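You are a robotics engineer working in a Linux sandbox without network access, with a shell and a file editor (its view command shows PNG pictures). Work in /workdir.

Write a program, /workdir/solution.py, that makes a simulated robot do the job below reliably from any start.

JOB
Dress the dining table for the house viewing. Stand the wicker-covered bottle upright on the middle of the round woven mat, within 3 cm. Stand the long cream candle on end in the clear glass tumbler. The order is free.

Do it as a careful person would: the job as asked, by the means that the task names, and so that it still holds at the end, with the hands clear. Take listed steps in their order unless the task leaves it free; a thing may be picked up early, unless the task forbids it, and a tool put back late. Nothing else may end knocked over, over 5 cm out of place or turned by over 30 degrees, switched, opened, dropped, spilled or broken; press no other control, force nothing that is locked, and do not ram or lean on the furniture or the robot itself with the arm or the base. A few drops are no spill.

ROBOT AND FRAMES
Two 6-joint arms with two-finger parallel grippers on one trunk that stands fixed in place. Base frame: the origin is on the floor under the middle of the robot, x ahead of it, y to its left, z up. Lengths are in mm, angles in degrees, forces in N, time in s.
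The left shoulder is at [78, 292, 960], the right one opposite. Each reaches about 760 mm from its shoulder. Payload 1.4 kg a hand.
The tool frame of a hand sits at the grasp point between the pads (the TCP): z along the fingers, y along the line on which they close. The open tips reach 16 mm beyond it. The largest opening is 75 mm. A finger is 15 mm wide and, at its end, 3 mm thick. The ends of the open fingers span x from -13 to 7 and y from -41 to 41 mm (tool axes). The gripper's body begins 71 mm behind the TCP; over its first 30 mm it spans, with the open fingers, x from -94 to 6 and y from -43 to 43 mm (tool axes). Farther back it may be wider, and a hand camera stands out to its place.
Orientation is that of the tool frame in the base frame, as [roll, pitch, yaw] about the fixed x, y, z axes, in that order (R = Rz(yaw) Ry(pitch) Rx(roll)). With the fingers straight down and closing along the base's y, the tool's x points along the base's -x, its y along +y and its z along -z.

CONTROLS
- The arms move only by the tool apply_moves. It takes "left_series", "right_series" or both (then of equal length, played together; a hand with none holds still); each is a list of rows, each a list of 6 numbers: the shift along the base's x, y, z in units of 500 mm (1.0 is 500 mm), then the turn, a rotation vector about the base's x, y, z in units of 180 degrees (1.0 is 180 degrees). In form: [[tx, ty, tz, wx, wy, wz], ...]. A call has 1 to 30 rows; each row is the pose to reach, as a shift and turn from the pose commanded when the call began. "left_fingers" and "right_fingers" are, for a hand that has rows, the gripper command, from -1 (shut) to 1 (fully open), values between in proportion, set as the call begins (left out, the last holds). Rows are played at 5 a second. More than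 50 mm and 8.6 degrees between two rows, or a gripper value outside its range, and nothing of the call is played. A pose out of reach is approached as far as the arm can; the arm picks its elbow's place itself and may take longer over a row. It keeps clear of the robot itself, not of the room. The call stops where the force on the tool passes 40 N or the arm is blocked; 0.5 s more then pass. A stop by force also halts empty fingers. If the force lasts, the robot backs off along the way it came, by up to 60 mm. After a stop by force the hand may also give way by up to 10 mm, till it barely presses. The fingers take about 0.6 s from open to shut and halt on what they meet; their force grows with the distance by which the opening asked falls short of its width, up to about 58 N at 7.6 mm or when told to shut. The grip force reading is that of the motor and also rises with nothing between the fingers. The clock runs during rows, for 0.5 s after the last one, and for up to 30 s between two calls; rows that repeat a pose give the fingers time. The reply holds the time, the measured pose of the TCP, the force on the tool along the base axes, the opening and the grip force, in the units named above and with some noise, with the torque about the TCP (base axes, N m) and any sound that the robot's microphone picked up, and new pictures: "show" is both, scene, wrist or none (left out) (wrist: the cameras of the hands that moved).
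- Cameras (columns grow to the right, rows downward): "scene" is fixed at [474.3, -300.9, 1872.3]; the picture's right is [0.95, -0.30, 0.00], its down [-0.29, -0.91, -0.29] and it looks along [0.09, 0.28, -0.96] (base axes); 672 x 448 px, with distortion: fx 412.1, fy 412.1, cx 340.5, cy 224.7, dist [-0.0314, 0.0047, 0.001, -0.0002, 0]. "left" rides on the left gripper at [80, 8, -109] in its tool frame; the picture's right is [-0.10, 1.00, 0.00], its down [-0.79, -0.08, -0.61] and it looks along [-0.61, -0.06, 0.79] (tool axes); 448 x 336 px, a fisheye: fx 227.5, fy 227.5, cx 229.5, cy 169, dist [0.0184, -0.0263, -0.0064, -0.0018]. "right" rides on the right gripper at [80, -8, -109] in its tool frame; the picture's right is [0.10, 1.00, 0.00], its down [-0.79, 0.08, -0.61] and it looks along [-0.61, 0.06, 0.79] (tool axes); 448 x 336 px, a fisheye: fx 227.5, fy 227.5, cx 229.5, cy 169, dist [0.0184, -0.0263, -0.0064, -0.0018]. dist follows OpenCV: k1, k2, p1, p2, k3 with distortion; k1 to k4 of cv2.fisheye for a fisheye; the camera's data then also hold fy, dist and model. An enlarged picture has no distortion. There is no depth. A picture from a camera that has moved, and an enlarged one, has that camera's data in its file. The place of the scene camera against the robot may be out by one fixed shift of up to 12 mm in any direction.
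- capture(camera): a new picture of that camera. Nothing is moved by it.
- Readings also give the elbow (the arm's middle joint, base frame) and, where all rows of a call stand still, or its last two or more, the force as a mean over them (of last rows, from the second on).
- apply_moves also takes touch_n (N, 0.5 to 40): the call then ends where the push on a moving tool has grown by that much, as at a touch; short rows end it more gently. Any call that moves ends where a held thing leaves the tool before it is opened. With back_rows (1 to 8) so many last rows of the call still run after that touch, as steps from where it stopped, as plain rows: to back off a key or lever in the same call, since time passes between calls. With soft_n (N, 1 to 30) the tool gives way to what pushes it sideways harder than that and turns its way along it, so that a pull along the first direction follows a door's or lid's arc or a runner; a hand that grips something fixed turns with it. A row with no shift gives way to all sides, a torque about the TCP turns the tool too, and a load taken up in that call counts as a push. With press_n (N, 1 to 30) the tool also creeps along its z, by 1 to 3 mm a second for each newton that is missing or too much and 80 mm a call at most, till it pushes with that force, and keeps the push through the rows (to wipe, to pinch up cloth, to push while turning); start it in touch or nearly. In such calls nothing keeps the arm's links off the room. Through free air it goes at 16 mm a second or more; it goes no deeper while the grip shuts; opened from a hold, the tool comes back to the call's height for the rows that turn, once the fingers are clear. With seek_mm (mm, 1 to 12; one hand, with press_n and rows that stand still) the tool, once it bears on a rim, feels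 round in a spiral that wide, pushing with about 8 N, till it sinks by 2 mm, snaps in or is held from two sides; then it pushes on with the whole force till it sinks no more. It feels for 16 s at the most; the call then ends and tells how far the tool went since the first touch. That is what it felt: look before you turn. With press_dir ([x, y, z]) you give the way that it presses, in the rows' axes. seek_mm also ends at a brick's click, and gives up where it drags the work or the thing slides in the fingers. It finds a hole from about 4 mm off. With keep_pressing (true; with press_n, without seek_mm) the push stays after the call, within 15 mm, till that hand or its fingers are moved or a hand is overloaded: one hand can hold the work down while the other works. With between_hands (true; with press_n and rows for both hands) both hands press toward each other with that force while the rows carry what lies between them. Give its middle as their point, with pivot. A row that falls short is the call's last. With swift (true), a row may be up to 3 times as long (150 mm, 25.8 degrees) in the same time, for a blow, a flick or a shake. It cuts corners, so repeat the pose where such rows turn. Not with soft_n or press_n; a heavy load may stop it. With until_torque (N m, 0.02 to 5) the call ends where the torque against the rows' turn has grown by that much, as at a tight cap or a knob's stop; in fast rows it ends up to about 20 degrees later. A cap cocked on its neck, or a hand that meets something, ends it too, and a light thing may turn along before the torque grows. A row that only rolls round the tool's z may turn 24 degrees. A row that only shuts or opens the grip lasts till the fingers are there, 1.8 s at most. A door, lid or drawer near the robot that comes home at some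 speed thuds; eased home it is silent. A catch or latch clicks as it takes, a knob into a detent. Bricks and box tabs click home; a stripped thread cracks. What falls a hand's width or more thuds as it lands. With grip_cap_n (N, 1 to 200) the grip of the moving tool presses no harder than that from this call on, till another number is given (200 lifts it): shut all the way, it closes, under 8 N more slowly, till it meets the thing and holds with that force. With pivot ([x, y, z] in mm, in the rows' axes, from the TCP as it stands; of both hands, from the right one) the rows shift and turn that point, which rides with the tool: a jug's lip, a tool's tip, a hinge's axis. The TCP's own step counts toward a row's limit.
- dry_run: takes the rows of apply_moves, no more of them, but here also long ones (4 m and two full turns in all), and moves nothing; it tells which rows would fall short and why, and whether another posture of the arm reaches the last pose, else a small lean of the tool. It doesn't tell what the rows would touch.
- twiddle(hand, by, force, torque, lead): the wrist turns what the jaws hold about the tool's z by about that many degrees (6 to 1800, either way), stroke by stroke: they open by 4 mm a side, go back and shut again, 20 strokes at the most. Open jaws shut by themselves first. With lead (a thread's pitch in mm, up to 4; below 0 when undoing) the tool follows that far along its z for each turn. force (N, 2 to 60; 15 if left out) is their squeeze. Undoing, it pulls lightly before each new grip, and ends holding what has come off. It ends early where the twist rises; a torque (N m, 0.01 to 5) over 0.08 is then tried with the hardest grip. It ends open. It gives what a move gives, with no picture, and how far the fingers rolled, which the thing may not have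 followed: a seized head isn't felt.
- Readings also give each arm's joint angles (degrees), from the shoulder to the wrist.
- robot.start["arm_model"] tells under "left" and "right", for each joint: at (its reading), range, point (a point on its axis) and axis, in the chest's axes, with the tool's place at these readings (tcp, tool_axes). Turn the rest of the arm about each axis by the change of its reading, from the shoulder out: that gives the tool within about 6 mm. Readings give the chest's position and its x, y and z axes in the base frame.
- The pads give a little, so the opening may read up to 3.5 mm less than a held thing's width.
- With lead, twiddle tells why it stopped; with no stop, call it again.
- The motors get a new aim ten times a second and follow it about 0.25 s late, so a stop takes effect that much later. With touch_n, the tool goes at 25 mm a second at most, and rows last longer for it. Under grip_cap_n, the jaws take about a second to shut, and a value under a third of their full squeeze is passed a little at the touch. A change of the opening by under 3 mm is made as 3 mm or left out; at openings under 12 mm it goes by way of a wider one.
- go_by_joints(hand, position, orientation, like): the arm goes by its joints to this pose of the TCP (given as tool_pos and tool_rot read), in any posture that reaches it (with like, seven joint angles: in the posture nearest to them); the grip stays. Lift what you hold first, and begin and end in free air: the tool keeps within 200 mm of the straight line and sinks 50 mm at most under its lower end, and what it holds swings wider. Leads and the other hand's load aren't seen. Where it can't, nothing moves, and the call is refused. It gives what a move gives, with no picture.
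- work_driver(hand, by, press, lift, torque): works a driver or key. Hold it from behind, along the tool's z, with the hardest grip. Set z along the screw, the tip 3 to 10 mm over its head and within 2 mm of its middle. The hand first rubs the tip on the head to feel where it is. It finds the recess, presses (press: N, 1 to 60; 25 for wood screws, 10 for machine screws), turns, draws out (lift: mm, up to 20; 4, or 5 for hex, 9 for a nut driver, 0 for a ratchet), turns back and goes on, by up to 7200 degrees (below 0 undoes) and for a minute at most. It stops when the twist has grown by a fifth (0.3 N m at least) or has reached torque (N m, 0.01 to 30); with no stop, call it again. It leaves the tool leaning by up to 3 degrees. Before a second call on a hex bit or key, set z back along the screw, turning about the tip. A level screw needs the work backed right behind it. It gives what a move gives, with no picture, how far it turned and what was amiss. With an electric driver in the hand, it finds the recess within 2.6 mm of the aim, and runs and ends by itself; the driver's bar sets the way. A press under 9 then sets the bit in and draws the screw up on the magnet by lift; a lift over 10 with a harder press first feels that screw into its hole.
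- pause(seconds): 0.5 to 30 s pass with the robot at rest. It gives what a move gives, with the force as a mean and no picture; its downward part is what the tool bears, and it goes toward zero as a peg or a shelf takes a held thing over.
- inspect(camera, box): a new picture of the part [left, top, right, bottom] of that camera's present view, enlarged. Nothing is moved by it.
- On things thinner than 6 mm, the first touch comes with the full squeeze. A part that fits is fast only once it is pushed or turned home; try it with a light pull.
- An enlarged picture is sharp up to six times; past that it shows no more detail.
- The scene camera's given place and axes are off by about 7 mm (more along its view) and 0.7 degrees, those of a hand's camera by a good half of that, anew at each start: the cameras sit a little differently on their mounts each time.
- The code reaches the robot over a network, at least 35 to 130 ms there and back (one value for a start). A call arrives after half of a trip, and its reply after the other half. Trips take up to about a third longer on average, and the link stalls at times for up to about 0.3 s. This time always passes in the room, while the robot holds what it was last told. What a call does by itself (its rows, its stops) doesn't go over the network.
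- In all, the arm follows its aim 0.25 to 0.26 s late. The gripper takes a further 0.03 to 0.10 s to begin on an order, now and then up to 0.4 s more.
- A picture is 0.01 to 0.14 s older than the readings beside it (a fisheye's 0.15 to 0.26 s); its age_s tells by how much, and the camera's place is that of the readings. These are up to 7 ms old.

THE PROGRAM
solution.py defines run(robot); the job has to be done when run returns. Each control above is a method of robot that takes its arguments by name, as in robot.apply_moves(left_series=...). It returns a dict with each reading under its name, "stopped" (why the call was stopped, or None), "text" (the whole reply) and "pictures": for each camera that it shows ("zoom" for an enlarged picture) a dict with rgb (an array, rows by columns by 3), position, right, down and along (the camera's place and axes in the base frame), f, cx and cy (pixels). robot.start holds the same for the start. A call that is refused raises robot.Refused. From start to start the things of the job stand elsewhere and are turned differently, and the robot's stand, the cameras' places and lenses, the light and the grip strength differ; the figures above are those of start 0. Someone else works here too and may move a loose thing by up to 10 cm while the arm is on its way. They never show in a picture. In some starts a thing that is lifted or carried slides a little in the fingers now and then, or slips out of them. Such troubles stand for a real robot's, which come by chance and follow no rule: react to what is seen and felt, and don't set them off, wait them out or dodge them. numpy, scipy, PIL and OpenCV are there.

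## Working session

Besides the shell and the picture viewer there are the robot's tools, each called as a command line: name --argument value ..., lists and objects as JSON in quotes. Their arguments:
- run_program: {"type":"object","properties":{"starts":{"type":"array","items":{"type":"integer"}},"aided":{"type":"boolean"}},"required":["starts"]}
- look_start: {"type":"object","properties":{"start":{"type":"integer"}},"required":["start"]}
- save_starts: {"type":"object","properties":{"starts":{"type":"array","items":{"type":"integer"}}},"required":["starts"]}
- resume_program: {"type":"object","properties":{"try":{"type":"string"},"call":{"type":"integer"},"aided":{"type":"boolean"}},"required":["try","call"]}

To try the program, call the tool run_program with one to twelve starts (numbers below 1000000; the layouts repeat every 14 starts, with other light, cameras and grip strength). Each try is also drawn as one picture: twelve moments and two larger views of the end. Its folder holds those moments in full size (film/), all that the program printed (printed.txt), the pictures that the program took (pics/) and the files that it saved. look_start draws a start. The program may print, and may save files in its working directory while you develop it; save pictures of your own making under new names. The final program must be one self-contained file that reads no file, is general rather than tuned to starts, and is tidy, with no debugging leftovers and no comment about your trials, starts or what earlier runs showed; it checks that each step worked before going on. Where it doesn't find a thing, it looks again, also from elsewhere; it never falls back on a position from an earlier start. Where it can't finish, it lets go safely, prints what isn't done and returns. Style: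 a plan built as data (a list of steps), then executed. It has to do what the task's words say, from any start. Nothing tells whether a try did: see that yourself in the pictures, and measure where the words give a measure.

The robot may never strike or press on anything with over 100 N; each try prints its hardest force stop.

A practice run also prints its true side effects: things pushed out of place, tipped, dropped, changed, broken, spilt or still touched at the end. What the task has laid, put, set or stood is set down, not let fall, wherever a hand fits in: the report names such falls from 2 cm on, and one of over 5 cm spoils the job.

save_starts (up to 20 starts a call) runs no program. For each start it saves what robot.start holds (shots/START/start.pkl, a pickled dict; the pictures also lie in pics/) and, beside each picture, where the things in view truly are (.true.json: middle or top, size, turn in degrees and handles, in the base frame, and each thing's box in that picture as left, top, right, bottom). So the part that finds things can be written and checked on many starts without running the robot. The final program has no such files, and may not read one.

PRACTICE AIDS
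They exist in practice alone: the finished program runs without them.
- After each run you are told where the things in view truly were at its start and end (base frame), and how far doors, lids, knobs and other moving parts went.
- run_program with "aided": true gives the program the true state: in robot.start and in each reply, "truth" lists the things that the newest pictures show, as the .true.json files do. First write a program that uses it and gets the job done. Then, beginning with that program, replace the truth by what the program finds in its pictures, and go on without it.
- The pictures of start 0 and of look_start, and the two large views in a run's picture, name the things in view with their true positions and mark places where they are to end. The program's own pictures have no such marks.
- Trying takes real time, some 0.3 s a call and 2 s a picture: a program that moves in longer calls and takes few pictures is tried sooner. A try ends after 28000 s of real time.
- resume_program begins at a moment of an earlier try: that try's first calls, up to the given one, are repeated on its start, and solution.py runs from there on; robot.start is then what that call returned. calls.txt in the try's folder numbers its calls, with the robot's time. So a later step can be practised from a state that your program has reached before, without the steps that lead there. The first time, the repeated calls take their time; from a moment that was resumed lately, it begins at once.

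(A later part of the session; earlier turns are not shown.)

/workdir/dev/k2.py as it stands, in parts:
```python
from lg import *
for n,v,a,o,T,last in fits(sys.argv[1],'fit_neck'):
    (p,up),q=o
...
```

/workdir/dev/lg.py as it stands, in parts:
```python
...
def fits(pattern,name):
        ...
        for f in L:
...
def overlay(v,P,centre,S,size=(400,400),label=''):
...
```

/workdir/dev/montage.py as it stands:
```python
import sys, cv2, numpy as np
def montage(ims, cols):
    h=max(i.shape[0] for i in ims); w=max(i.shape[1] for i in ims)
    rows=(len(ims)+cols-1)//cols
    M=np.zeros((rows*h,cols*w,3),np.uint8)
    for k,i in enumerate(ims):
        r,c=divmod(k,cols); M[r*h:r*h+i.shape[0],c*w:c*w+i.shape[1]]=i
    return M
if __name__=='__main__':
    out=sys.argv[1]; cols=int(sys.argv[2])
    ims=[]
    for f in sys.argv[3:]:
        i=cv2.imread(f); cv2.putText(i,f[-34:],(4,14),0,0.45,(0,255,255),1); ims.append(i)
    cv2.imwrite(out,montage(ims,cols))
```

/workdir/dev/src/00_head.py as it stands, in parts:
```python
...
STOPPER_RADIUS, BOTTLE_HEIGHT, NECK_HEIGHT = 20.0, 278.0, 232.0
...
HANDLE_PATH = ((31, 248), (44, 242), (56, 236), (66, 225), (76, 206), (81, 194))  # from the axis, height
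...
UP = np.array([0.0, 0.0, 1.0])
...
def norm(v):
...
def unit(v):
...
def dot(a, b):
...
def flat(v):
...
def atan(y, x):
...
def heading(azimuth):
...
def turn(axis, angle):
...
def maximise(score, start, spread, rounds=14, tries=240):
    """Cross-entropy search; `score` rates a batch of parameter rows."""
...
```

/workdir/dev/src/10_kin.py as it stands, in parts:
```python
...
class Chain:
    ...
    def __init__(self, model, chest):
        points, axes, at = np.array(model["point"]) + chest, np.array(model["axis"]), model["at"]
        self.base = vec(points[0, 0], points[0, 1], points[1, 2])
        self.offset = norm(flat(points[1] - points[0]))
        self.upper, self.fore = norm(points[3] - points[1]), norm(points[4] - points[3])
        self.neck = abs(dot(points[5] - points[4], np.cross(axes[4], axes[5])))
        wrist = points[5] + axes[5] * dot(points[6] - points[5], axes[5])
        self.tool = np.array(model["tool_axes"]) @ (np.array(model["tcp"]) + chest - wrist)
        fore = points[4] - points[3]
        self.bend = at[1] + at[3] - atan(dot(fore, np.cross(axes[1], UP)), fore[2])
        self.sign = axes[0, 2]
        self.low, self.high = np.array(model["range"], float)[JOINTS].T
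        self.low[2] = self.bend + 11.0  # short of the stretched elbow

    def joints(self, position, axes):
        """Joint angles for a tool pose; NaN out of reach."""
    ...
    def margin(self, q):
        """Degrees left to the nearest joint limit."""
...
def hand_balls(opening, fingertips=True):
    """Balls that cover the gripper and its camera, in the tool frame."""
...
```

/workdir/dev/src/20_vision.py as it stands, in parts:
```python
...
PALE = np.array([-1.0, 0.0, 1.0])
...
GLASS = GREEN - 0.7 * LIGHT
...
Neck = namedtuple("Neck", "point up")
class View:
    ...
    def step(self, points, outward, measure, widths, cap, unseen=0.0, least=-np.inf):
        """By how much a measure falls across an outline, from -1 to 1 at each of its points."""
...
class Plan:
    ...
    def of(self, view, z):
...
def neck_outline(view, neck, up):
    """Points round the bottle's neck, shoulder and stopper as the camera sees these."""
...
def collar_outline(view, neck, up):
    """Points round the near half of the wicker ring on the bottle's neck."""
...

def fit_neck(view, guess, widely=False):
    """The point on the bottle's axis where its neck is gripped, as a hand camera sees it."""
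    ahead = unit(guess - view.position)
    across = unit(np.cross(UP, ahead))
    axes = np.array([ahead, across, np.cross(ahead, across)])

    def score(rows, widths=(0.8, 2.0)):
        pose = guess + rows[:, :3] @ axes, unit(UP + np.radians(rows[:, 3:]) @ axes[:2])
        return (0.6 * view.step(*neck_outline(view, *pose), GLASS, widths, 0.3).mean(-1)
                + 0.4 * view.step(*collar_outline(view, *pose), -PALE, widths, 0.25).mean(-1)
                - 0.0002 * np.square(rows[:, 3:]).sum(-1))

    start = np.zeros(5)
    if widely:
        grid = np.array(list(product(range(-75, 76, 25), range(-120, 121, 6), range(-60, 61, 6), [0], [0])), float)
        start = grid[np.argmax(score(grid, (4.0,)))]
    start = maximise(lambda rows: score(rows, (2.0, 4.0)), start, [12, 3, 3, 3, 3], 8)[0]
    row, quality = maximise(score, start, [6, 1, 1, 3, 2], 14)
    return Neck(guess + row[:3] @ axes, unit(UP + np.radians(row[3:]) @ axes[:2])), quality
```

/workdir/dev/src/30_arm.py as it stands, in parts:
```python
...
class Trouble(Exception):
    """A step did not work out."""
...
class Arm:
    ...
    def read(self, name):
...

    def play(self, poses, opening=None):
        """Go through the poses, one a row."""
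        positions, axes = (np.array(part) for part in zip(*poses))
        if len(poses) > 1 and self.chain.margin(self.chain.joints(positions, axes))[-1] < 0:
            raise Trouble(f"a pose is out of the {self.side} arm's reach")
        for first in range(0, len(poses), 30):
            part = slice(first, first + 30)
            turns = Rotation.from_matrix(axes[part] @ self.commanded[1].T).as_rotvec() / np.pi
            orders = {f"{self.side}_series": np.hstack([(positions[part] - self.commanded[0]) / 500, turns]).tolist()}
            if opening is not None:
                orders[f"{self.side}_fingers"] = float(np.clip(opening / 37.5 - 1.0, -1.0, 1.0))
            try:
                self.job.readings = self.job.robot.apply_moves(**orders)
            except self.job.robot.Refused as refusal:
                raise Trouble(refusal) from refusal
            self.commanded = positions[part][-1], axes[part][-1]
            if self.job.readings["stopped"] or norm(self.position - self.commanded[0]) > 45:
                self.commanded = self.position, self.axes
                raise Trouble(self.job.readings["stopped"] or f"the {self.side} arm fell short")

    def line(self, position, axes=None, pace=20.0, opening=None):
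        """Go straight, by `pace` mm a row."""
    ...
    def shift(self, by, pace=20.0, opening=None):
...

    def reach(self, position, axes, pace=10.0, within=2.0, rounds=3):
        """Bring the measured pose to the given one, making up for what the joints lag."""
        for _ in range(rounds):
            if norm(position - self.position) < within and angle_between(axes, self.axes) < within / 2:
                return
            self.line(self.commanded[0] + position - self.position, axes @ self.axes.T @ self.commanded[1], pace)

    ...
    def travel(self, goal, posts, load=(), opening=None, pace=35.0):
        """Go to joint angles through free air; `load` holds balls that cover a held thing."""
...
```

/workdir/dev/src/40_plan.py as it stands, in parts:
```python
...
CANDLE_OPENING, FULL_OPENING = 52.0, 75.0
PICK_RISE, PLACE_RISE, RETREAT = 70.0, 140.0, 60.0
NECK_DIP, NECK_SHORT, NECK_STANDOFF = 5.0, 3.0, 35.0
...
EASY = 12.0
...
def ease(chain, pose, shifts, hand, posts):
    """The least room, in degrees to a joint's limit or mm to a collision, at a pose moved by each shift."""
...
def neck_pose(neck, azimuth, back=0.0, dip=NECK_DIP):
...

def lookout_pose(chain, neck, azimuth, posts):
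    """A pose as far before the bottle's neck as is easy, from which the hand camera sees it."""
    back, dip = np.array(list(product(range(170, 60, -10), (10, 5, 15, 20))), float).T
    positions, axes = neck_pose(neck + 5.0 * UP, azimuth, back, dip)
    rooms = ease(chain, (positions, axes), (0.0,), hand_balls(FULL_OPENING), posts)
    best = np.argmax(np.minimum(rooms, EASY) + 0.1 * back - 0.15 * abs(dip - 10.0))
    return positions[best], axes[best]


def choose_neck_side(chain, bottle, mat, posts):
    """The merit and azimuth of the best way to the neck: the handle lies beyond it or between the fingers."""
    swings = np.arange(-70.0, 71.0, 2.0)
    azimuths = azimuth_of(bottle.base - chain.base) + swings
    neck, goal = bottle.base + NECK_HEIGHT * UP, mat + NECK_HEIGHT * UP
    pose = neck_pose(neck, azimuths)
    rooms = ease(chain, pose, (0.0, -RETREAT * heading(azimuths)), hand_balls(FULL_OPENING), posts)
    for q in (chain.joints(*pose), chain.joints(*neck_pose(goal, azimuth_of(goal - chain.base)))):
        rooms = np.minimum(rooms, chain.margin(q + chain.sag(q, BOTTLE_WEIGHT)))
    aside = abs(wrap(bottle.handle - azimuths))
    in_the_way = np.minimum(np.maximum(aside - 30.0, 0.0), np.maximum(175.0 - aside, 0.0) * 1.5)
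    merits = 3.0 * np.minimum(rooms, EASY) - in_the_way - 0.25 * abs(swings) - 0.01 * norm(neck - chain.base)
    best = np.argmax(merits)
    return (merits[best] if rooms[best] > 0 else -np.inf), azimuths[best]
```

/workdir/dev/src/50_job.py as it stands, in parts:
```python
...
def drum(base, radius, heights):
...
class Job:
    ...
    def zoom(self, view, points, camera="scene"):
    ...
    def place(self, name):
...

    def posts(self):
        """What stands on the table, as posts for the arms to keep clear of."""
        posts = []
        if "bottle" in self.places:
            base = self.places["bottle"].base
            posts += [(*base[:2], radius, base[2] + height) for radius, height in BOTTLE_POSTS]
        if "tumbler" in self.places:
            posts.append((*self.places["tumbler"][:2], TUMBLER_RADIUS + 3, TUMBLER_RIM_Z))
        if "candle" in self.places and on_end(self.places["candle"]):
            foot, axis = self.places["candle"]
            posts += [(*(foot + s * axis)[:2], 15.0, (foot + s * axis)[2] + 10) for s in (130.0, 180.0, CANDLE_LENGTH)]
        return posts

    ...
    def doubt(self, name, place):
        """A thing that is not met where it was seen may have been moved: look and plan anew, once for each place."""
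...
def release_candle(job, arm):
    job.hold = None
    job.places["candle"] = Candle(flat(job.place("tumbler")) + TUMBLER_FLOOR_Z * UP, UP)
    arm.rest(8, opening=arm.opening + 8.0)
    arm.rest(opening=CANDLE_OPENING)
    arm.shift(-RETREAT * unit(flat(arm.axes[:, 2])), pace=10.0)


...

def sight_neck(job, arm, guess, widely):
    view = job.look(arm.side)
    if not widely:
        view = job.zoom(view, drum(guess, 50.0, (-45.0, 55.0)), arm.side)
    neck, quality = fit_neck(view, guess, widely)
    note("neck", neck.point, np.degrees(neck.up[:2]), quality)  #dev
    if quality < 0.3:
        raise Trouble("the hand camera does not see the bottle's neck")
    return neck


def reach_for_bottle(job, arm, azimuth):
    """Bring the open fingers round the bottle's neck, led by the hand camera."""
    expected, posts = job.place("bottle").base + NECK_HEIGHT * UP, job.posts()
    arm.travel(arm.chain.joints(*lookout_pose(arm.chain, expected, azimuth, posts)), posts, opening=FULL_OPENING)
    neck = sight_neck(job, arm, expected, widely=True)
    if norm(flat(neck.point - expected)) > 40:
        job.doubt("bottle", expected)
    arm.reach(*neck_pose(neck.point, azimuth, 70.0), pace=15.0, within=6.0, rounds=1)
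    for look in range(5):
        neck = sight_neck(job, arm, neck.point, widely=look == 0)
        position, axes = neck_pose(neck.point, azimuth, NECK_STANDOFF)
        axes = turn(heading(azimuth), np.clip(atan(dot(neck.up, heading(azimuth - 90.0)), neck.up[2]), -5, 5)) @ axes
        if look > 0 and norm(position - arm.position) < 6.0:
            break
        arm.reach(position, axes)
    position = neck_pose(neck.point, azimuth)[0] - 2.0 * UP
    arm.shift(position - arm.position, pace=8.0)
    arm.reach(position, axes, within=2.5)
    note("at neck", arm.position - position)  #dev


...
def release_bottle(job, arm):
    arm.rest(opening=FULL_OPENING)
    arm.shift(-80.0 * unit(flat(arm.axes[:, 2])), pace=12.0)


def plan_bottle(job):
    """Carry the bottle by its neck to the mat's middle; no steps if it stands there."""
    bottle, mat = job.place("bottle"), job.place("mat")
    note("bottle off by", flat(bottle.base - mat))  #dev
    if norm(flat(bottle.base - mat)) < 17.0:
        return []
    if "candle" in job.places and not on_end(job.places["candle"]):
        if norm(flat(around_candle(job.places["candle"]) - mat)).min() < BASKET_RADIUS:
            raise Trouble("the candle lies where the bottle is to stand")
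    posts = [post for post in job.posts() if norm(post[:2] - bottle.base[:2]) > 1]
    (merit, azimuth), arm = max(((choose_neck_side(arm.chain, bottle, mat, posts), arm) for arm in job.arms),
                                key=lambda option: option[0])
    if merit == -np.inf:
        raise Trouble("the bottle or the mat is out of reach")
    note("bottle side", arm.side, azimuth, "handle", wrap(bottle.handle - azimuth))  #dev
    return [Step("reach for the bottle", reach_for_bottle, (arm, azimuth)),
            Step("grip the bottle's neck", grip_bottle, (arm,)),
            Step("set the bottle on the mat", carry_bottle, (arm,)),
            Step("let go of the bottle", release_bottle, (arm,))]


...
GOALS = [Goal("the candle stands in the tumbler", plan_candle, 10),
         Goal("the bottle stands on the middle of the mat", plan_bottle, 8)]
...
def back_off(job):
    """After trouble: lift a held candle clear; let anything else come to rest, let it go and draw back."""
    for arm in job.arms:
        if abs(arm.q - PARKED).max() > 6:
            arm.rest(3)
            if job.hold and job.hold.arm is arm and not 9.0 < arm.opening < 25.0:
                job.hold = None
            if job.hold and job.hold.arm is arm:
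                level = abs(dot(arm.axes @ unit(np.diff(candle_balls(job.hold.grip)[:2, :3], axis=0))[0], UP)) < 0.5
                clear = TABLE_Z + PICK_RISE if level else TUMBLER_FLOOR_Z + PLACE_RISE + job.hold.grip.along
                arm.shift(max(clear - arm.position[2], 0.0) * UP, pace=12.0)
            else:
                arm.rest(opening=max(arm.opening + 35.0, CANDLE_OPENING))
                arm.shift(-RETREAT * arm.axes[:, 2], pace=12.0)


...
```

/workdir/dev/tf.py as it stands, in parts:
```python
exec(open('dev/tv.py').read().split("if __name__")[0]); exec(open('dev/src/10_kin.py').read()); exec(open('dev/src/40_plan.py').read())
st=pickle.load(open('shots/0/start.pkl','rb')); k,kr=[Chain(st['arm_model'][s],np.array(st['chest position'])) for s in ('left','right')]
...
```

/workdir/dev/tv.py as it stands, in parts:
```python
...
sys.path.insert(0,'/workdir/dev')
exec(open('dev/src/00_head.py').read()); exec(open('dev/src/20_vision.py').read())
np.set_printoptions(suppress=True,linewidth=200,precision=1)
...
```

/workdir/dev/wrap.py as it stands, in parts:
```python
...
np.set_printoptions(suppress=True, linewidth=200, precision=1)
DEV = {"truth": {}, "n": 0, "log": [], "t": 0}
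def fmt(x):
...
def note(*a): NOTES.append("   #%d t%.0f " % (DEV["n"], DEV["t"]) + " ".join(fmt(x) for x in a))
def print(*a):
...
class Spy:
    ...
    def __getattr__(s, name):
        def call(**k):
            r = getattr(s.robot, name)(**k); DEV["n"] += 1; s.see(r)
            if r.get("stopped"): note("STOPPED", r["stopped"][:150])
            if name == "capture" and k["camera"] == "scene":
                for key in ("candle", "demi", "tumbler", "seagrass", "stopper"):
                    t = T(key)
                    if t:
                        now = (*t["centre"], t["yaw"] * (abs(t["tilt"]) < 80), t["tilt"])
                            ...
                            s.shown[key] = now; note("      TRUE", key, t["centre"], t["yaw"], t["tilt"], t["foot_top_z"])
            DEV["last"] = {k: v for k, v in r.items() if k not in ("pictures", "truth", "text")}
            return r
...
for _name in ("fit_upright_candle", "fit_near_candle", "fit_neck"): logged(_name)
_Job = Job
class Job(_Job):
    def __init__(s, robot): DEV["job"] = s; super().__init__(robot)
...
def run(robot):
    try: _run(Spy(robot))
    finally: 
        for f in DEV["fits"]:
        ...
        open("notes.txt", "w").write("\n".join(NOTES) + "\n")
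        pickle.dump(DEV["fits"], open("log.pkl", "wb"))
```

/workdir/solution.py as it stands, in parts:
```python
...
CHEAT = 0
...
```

View /workdir/dev/m1.png

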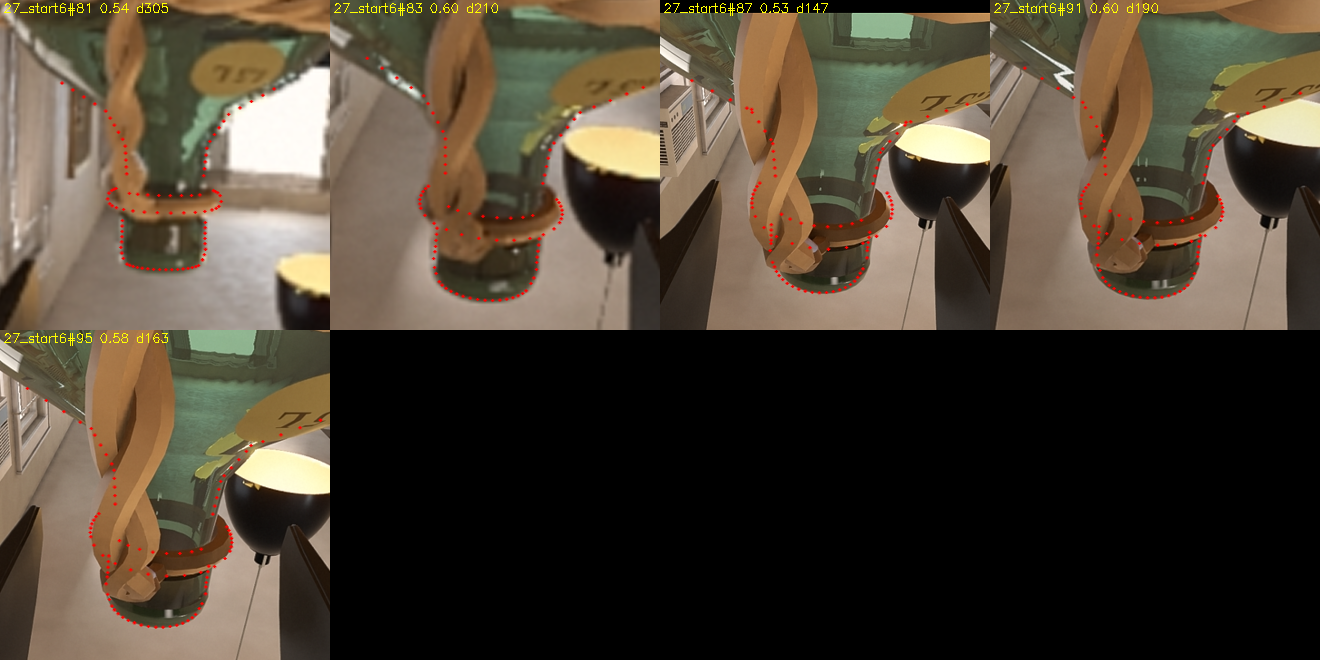

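```bash
cd /workdir/dev && cat > k4.py <<'E'
from lg import *
def fit_neck2(view, guess, handle, R=13.0, prior=0.0):
    ahead = unit(guess - view.position)
    across = unit(np.cross(UP, ahead))
    axes = np.array([ahead, across, np.cross(ahead, across)])
    reach, height = np.linspace(HANDLE_PATH[:-1], HANDLE_PATH[1:], 4).reshape(-1, 2).T
    cane = reach[:, None] * heading(handle) + (height[:, None] - NECK_HEIGHT) * UP
    def pose(rows): return guess + rows[:, :3] @ axes, unit(UP + np.radians(rows[:, 3:]) @ axes[:2])
    def edges(rows, widths):
        return np.hstack([view.step(*neck_outline(view, *pose(rows)), GLASS, widths, 0.3), view.step(*collar_outline(view, *pose(rows)), -PALE, widths, 0.25)])
    def clear(row):
        neck, up = pose(row[None])
        pts = np.vstack([o(view, neck, up)[0][0] for o in (neck_outline, collar_outline)])
        return norm(np.cross(neck + cane - view.position, unit(pts - view.position)[:, None])).min(-1) > R
    row=np.zeros(5)
    for widths, spread, rounds in (((2.0,4.0),[12,3,3,3,3],8),((0.8,2.0),[6,1,1,3,2],14)):
        seen=clear(row)
        row, quality = maximise(lambda rows: edges(rows, widths)[:, seen].mean(-1) - np.square(rows) @ [prior,0,0,0.0002,0.0002], row, spread, rounds)
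    neck, up = pose(row[None])
    pts = np.vstack([o(view, neck, up)[0][0] for o in (neck_outline, collar_outline)])
    return neck[0], row, quality, pts[seen]
ims=[]
for n,v,a,o,T,last in fits(sys.argv[1],'fit_neck'):
    (p,up),q=o
    if q<0.4: continue
    h=T('demi')['yaw']+277
    s=n[-12:]+' %s %.2f'%(p,q)
    for R in (9,13,17):
        neck,row,qq,pts=fit_neck2(v,p,h,R); s+=' | %s %.2f %d'%(row[[0,3]],qq,len(pts))
        if R==13: ims.append(overlay(v,pts,p,min(3.0,2.4*norm(p-v.position)/v.focal[0]*1.2),(330,330),n[-12:]))
    print(s)
cv2.imwrite('m1.png',montage(ims[-12:],4))
E
python k4.py '027_start*'
```

```text
7_start0#179 [ 648.1 -335.2  962.4] 0.63 | [ 0.3 -2.1] 0.67 83 | [ 5.5 -0.4] 0.73 73 | [7.1 0.1] 0.76 58
7_start0#181 [ 655.2 -335.6  967.6] 0.66 | [ 7.  -0.6] 0.70 81 | [-2.2  1. ] 0.77 43 | [-8.3  6.8] 0.79 15
7_start0#185 [ 658.2 -336.4  974.1] 0.66 | [-0.5 -4.7] 0.77 56 | [-13.    4.5] 0.82 21 | [9.5 2.7] 0.83 5
7_start0#190 [ 656.9 -336.4  973.9] 0.63 | [-1.5 -4.1] 0.76 49 | [8.7 1.5] 0.83 20 | [-15.9  -0.3] 0.83 6
7_start1#157 [ 407.3 -363.  1001.7] 0.55 | [2.4 2.8] 0.61 71 | [4.4 1.1] 0.64 58 | [16.5  2.4] 0.68 52
7_start1#159 [ 397.9 -353.2  977.9] 0.60 | [-2.9  0.9] 0.77 56 | [ 0.4 -2.1] 0.81 50 | [-4.5 -1.7] 0.81 44
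7_start1#174 [ 407.7 -365.4 1004.6] 0.55 | [2.1 0.5] 0.62 72 | [10.3  1.8] 0.67 57 | [12.8  0.9] 0.70 52
7_start1#176 [ 398.7 -352.9  975.9] 0.52 | [ 1.3 -4.9] 0.79 57 | [ 0.8 -1. ] 0.82 51 | [-8.9 -2.6] 0.82 44
7_start1#191 [ 407.3 -366.1 1005.3] 0.52 | [1.7 1.9] 0.59 72 | [9.4 1.5] 0.64 57 | [9.5 3.6] 0.67 52
7_start1#193 [ 397.1 -353.8  976.3] 0.55 | [ 3.  -4.2] 0.80 57 | [-2.5  3.9] 0.82 53 | [-0.8 -1.5] 0.84 46
7_start1#208 [ 396.5 -339.6 1002.8] 0.57 | [-0.1  3.5] 0.58 84 | [0.1 4.4] 0.65 75 | [0.4 4.9] 0.68 60
7_start1#217 [ 391.9 -344.2 1003.6] 0.54 | [-0.5  1.2] 0.55 84 | [1.2 1.3] 0.56 78 | [1.9 2.1] 0.60 61
7_start1#235 [ 408.7 -360.4 1004.6] 0.52 | [5.3 0.6] 0.62 69 | [4.2 0.3] 0.68 57 | [3.9 2. ] 0.72 51
7_start1#237 [ 399.4 -350.5  981.4] 0.59 | [-3.1 -4.8] 0.70 65 | [ 0.3 -4.9] 0.80 51 | [-8.9 -3. ] 0.82 43
7_start1#251 [ 386.8 -340.  1002.6] 0.55 | [-0.8  3.1] 0.56 84 | [9.8 4.4] 0.55 80 | [12.7  4.5] 0.63 61
_start10#137 [ 496.8 -384.1  992. ] 0.55 | [20.5 -0.9] 0.64 61 | [16.7 -0.1] 0.66 57 | [ 6.9 -1. ] 0.71 52
_start10#139 [ 484.2 -399.1  983.5] 0.70 | [-2.  -4.9] 0.77 72 | [-0.5 -5.2] 0.77 59 | [-5.2 -2.6] 0.75 17
_start10#142 [ 487.4 -393.1  978.4] 0.65 | [0.4 1.6] 0.76 66 | [ 0.  -0.5] 0.82 44 | [13.2 -3.1] 0.81 38
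_start10#146 [ 488.2 -390.7  979.5] 0.59 | [-3.6 -1.2] 0.71 61 | [14.3 -0.9] 0.80 44 | [13.9 -1.6] 0.81 36
27_start6#81 [ 504.6 -341.1  984.7] 0.54 | [-0.7 -2.8] 0.64 74 | [-0.9 -3.9] 0.68 61 | [-3.3 -0.7] 0.72 55
27_start6#83 [ 505.9 -338.4  987.3] 0.60 | [ 0.1 -2.2] 0.71 73 | [-10.6  -3. ] 0.75 41 | [39.  -9.6] 0.75 19
27_start6#87 [ 488.2 -341.6  976.5] 0.53 | [20.2 -1.5] 0.77 47 | [20.4 -1.5] 0.81 38 | [-19.3  -0.1] 0.87 14
27_start6#91 [ 505.3 -340.4  988.9] 0.60 | [-0.6 -1.6] 0.73 56 | [ 0.5 -1.7] 0.79 38 | [12.5 -5.2] 0.80 7
27_start6#95 [ 500.2 -340.4  985.1] 0.58 | [ 3.4 -1.6] 0.73 47 | [16.2 -5.1] 0.85 28 | [ 1.9 -0.4] 0.81 12
```

View /workdir/dev/m1.png

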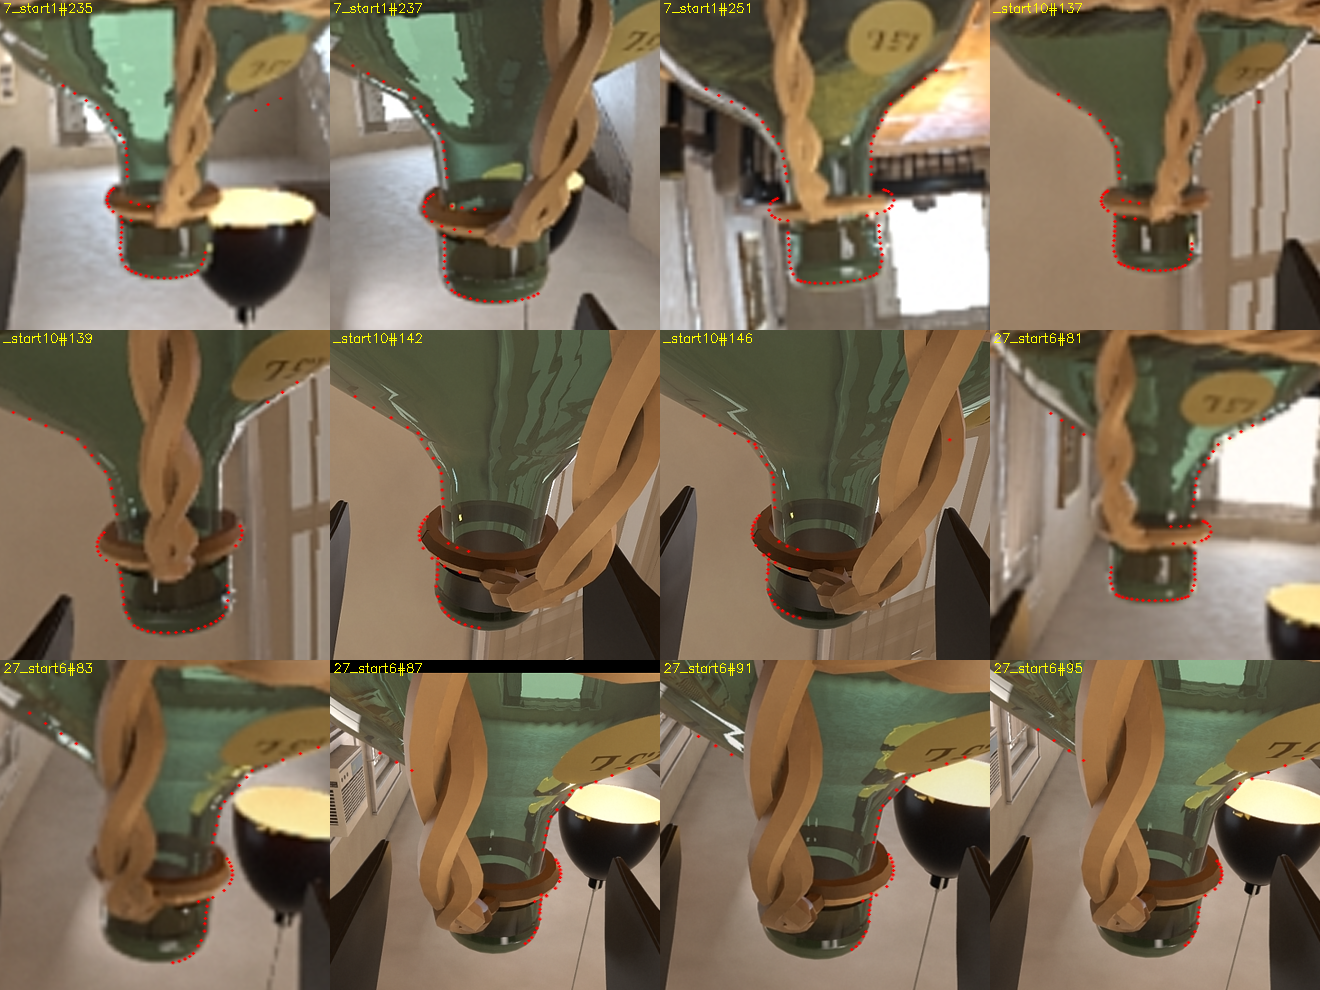

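```bash
cd /workdir/dev && python - <<'E'
import re
p='src/20_vision.py'; s=open(p).read()
i=s.index('def fit_neck(')
s=s[:i]+'''def neck_edges(view, neck, up, widths):
    return np.hstack([view.step(*neck_outline(view, neck, up), GLASS, widths, 0.3),
                      view.step(*collar_outline(view, neck, up), -PALE, widths, 0.25)])


def sight_axes(view, point):
    ahead = unit(point - view.position)
    across = unit(np.cross(UP, ahead))
    return np.array([ahead, across, np.cross(ahead, across)])


def guess_neck(view, guess, depths):
    """Search round the guess for the bottle's neck, at these distances nearer and farther."""
    necks = guess + np.array(list(product(depths, range(-120, 121, 5), range(-60, 61, 5)))) @ sight_axes(view, guess)
    return necks[np.argmax(neck_edges(view, necks, np.tile(UP, (len(necks), 1)), (4.0,)).mean(-1))]


def fit_neck(view, guess, handle, trust):
    """The point on the bottle's axis where its neck is gripped; `trust` is that in the guess's distance."""
    axes = sight_axes(view, guess)
    reach, height = np.linspace(HANDLE_PATH[:-1], HANDLE_PATH[1:], 4).reshape(-1, 2).T
    cane = reach[:, None] * heading(handle) + (height[:, None] - NECK_HEIGHT) * UP

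    def pose(rows):
        return guess + rows[:, :3] @ axes, unit(UP + np.radians(rows[:, 3:]) @ axes[:2])

    def score(rows):
        return neck_edges(view, *pose(rows), widths)[:, seen].mean(-1) - np.square(rows) @ [trust, 0, 0, 2e-4, 2e-4]

    row = np.zeros(5)
    for widths, spread, rounds in (((2.0, 4.0), [12, 3, 3, 3, 3], 8), ((0.8, 2.0), [6, 1, 1, 3, 2], 14)):
        neck, up = pose(row[None])
        points = np.vstack([outline(view, neck, up)[0][0] for outline in (neck_outline, collar_outline)])
        seen = norm(np.cross(neck + cane - view.position, unit(points - view.position)[:, None])).min(-1) > 8.5
        row, quality = maximise(score, row, spread, rounds)
    return Neck(*(part[0] for part in pose(row[None]))), quality
'''
open(p,'w').write(s)

p='src/10_kin.py'; s=open(p).read()
s=s.replace('''        self.low[2] = self.bend + 11.0  # short of the stretched elbow
''','''        self.low[2] = self.bend + 11.0  # short of the stretched elbow
        self.low[4], self.high[4] = 10.0, 170.0  # short of where two wrist joints line up
''')
open(p,'w').write(s)

p='src/30_arm.py'; s=open(p).read()
s=s.replace('''        if len(poses) > 1 and self.chain.margin(self.chain.joints(positions, axes))[-1] < 0:
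            raise''','''        if self.room(*poses[-1]) < min(0.0, self.room(*self.commanded) - 2.0):
            raise''')
s=s.replace('''    def play(self, poses, opening=None):''','''    def room(self, position, axes):
        return self.chain.margin(self.chain.joints(position, axes))

    def play(self, poses, opening=None):''')
s=s.replace('''    def reach(self, position''','''    def draw_back(self, by):
        """Shift as far as the joints allow."""
        shares = np.linspace(0.1, 1.0, 10)
        free = np.cumprod(self.room(self.commanded[0] + shares[:, None] * by, self.commanded[1]) > 0)
        self.shift(by * free.mean(), pace=12.0)

    def reach(self, position''')
open(p,'w').write(s)

p='src/40_plan.py'; s=open(p).read()
i=s.index('def lookout_pose'); j=s.index('def choose_neck_side')
s=s[:i]+'''def lookout_pose(chain, neck, azimuth, farthest, posts):
    """A pose as far before the bottle's neck as is easy, from which the hand camera sees it."""
    back, dip = np.array(list(product(range(farthest, farthest // 2, -10), (5, 10, 15, 20))), float).T
    positions, axes = neck_pose(neck + 5.0 * UP, azimuth, back, dip)
    rooms = ease(chain, (positions, axes), (0.0,), hand_balls(FULL_OPENING), posts)
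    best = np.argmax(np.minimum(rooms, EASY + 6) + 0.1 * back - 0.2 * dip)
    return positions[best], axes[best]


'''+s[j:]
open(p,'w').write(s)

p='src/50_job.py'; s=open(p).read()
s=s.replace('''    def posts(self):
        """What stands on the table, as posts for the arms to keep clear of."""
        posts = []
        if "bottle" in self.places:''','''    def posts(self, bottle=True):
        """What stands on the table, as posts for the arms to keep clear of."""
        posts = []
        if bottle and "bottle" in self.places:''')
i=s.index('def sight_neck'); j=s.index('    position = neck_pose(neck.point, azimuth)[0] - 2.0 * UP')
s=s[:i]+'''def sight_neck(job, arm, guess, first=False):
    view = job.look(arm.side)
    guess = guess_neck(view, guess, range(-75, 76, 25) if first else (0,))
    closer = job.zoom(view, drum(guess, 50.0, (-45.0, 55.0)), arm.side)
    neck, quality = fit_neck(closer, guess, job.place("bottle").handle, 0.0 if first else 2e-4)
    note("neck", neck.point, np.degrees(neck.up[:2]), quality, neck.point - guess)  #dev
    if quality < 0.4:
        raise Trouble("the hand camera does not see the bottle's neck")
    return neck


def reach_for_bottle(job, arm, azimuth):
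    """Bring the open fingers round the bottle's neck, led by the hand camera."""
    expected, posts = job.place("bottle").base + NECK_HEIGHT * UP, job.posts()
    arm.travel(arm.chain.joints(*lookout_pose(arm.chain, expected, azimuth, 170, posts)), posts, opening=FULL_OPENING)
    neck = sight_neck(job, arm, expected, first=True)
    if norm(flat(neck.point - expected)) > 40:
        job.doubt("bottle", expected)
    arm.line(*lookout_pose(arm.chain, neck.point, azimuth, 75, job.posts(bottle=False)), pace=15.0)
    for look in range(5):
        neck = sight_neck(job, arm, neck.point)
        position, axes = neck_pose(neck.point, azimuth, NECK_STANDOFF)
        axes = turn(heading(azimuth), np.clip(atan(dot(neck.up, heading(azimuth - 90.0)), neck.up[2]), -5, 5)) @ axes
        if look > 0 and norm(position - arm.position) < 6.0:
            break
        arm.reach(position, axes)
'''+s[j:]
s=s.replace('''    posts = [post for post in job.posts() if norm(post[:2] - bottle.base[:2]) > 1]
''','''    posts = job.posts(bottle=False)
''')
s=s.replace("arm.shift(-RETREAT * unit(flat(arm.axes[:, 2])), pace=10.0)","arm.draw_back(-RETREAT * unit(flat(arm.axes[:, 2])))")
s=s.replace("arm.shift(-80.0 * unit(flat(arm.axes[:, 2])), pace=12.0)","arm.draw_back(-80.0 * unit(flat(arm.axes[:, 2])))")
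s=s.replace("arm.shift(-RETREAT * arm.axes[:, 2], pace=12.0)","arm.draw_back(-RETREAT * arm.axes[:, 2])")
s=s.replace("arm.shift(max(clear - arm.position[2], 0.0) * UP, pace=12.0)","arm.draw_back(max(clear - arm.position[2], 0.0) * UP)")
open(p,'w').write(s)

p='wrap.py'; s=open(p).read()
s=s.replace('''            DEV["last"] = {k''','''            if name == "apply_moves": DEV["last"] = {k''')
s=s.replace('''DEV = {"truth": {}, "n": 0, "log": [], "t": 0}''','''DEV = {"truth": {}, "n": 0, "log": [], "t": 0, "last": {}, "trace": []}''')
s=s.replace('''_Job = Job
''','''_Arm = Arm
class Arm(_Arm):
    def play(s, poses, opening=None):
        try: super().play(poses, opening)
        finally: DEV["trace"].append((DEV["n"], s.side, poses[-1][0], poses[-1][1], s.position, s.axes, s.q, s.opening, s.read("ft_force")))
if CHEAT >= 1 and CHEAT <= 2: GOALS = GOALS[1:]
if CHEAT == 3: GOALS = GOALS[:1]
_Job = Job
''')
s=s.replace('''        pickle.dump(DEV["fits"]''','''        pickle.dump(DEV["trace"], open("trace.pkl", "wb"))
        pickle.dump(DEV["fits"]''')
open(p,'w').write(s)
E
cat > x_lift.py <<'E'
# lift experiment: end the carry after ROWS rows and read the truth
_carry = carry_bottle
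class Done(Exception): pass
def carry_bottle(job, arm):
    play = arm.play; start = arm.position
    def cut(poses, opening=None):
        poses = poses[:8] + poses[7:8] * 1
        positions, axes = (np.array(part) for part in zip(*poses))
        turns = Rotation.from_matrix(axes @ arm.commanded[1].T).as_rotvec() / np.pi
        r = job.robot.apply_moves(**{f"{arm.side}_series": np.hstack([(positions - arm.commanded[0]) / 500, turns]).tolist()}, show="scene")
        t = T("demi")
        builtins.print("LIFT reach %.0f ff %.0f read dz %.1f" % (norm(flat(start - arm.chain.base)), poses[-1][0][2] - start[2], r[arm.side + "_tool_pos"][2] - start[2]), "lag0 %.1f" % (arm.commanded[0][2] - start[2]), t["foot_top_z"], t["tilt"], t["centre"], r["stopped"])
        raise Done
    arm.play = cut
    _carry(job, arm)
_run2 = run
def run(robot):
    try: _run2(robot)
    except Done: pass
E
cd .. && dev/build.sh dev 1 dev/x_lift.py
```

```text
1476 solution.py
```

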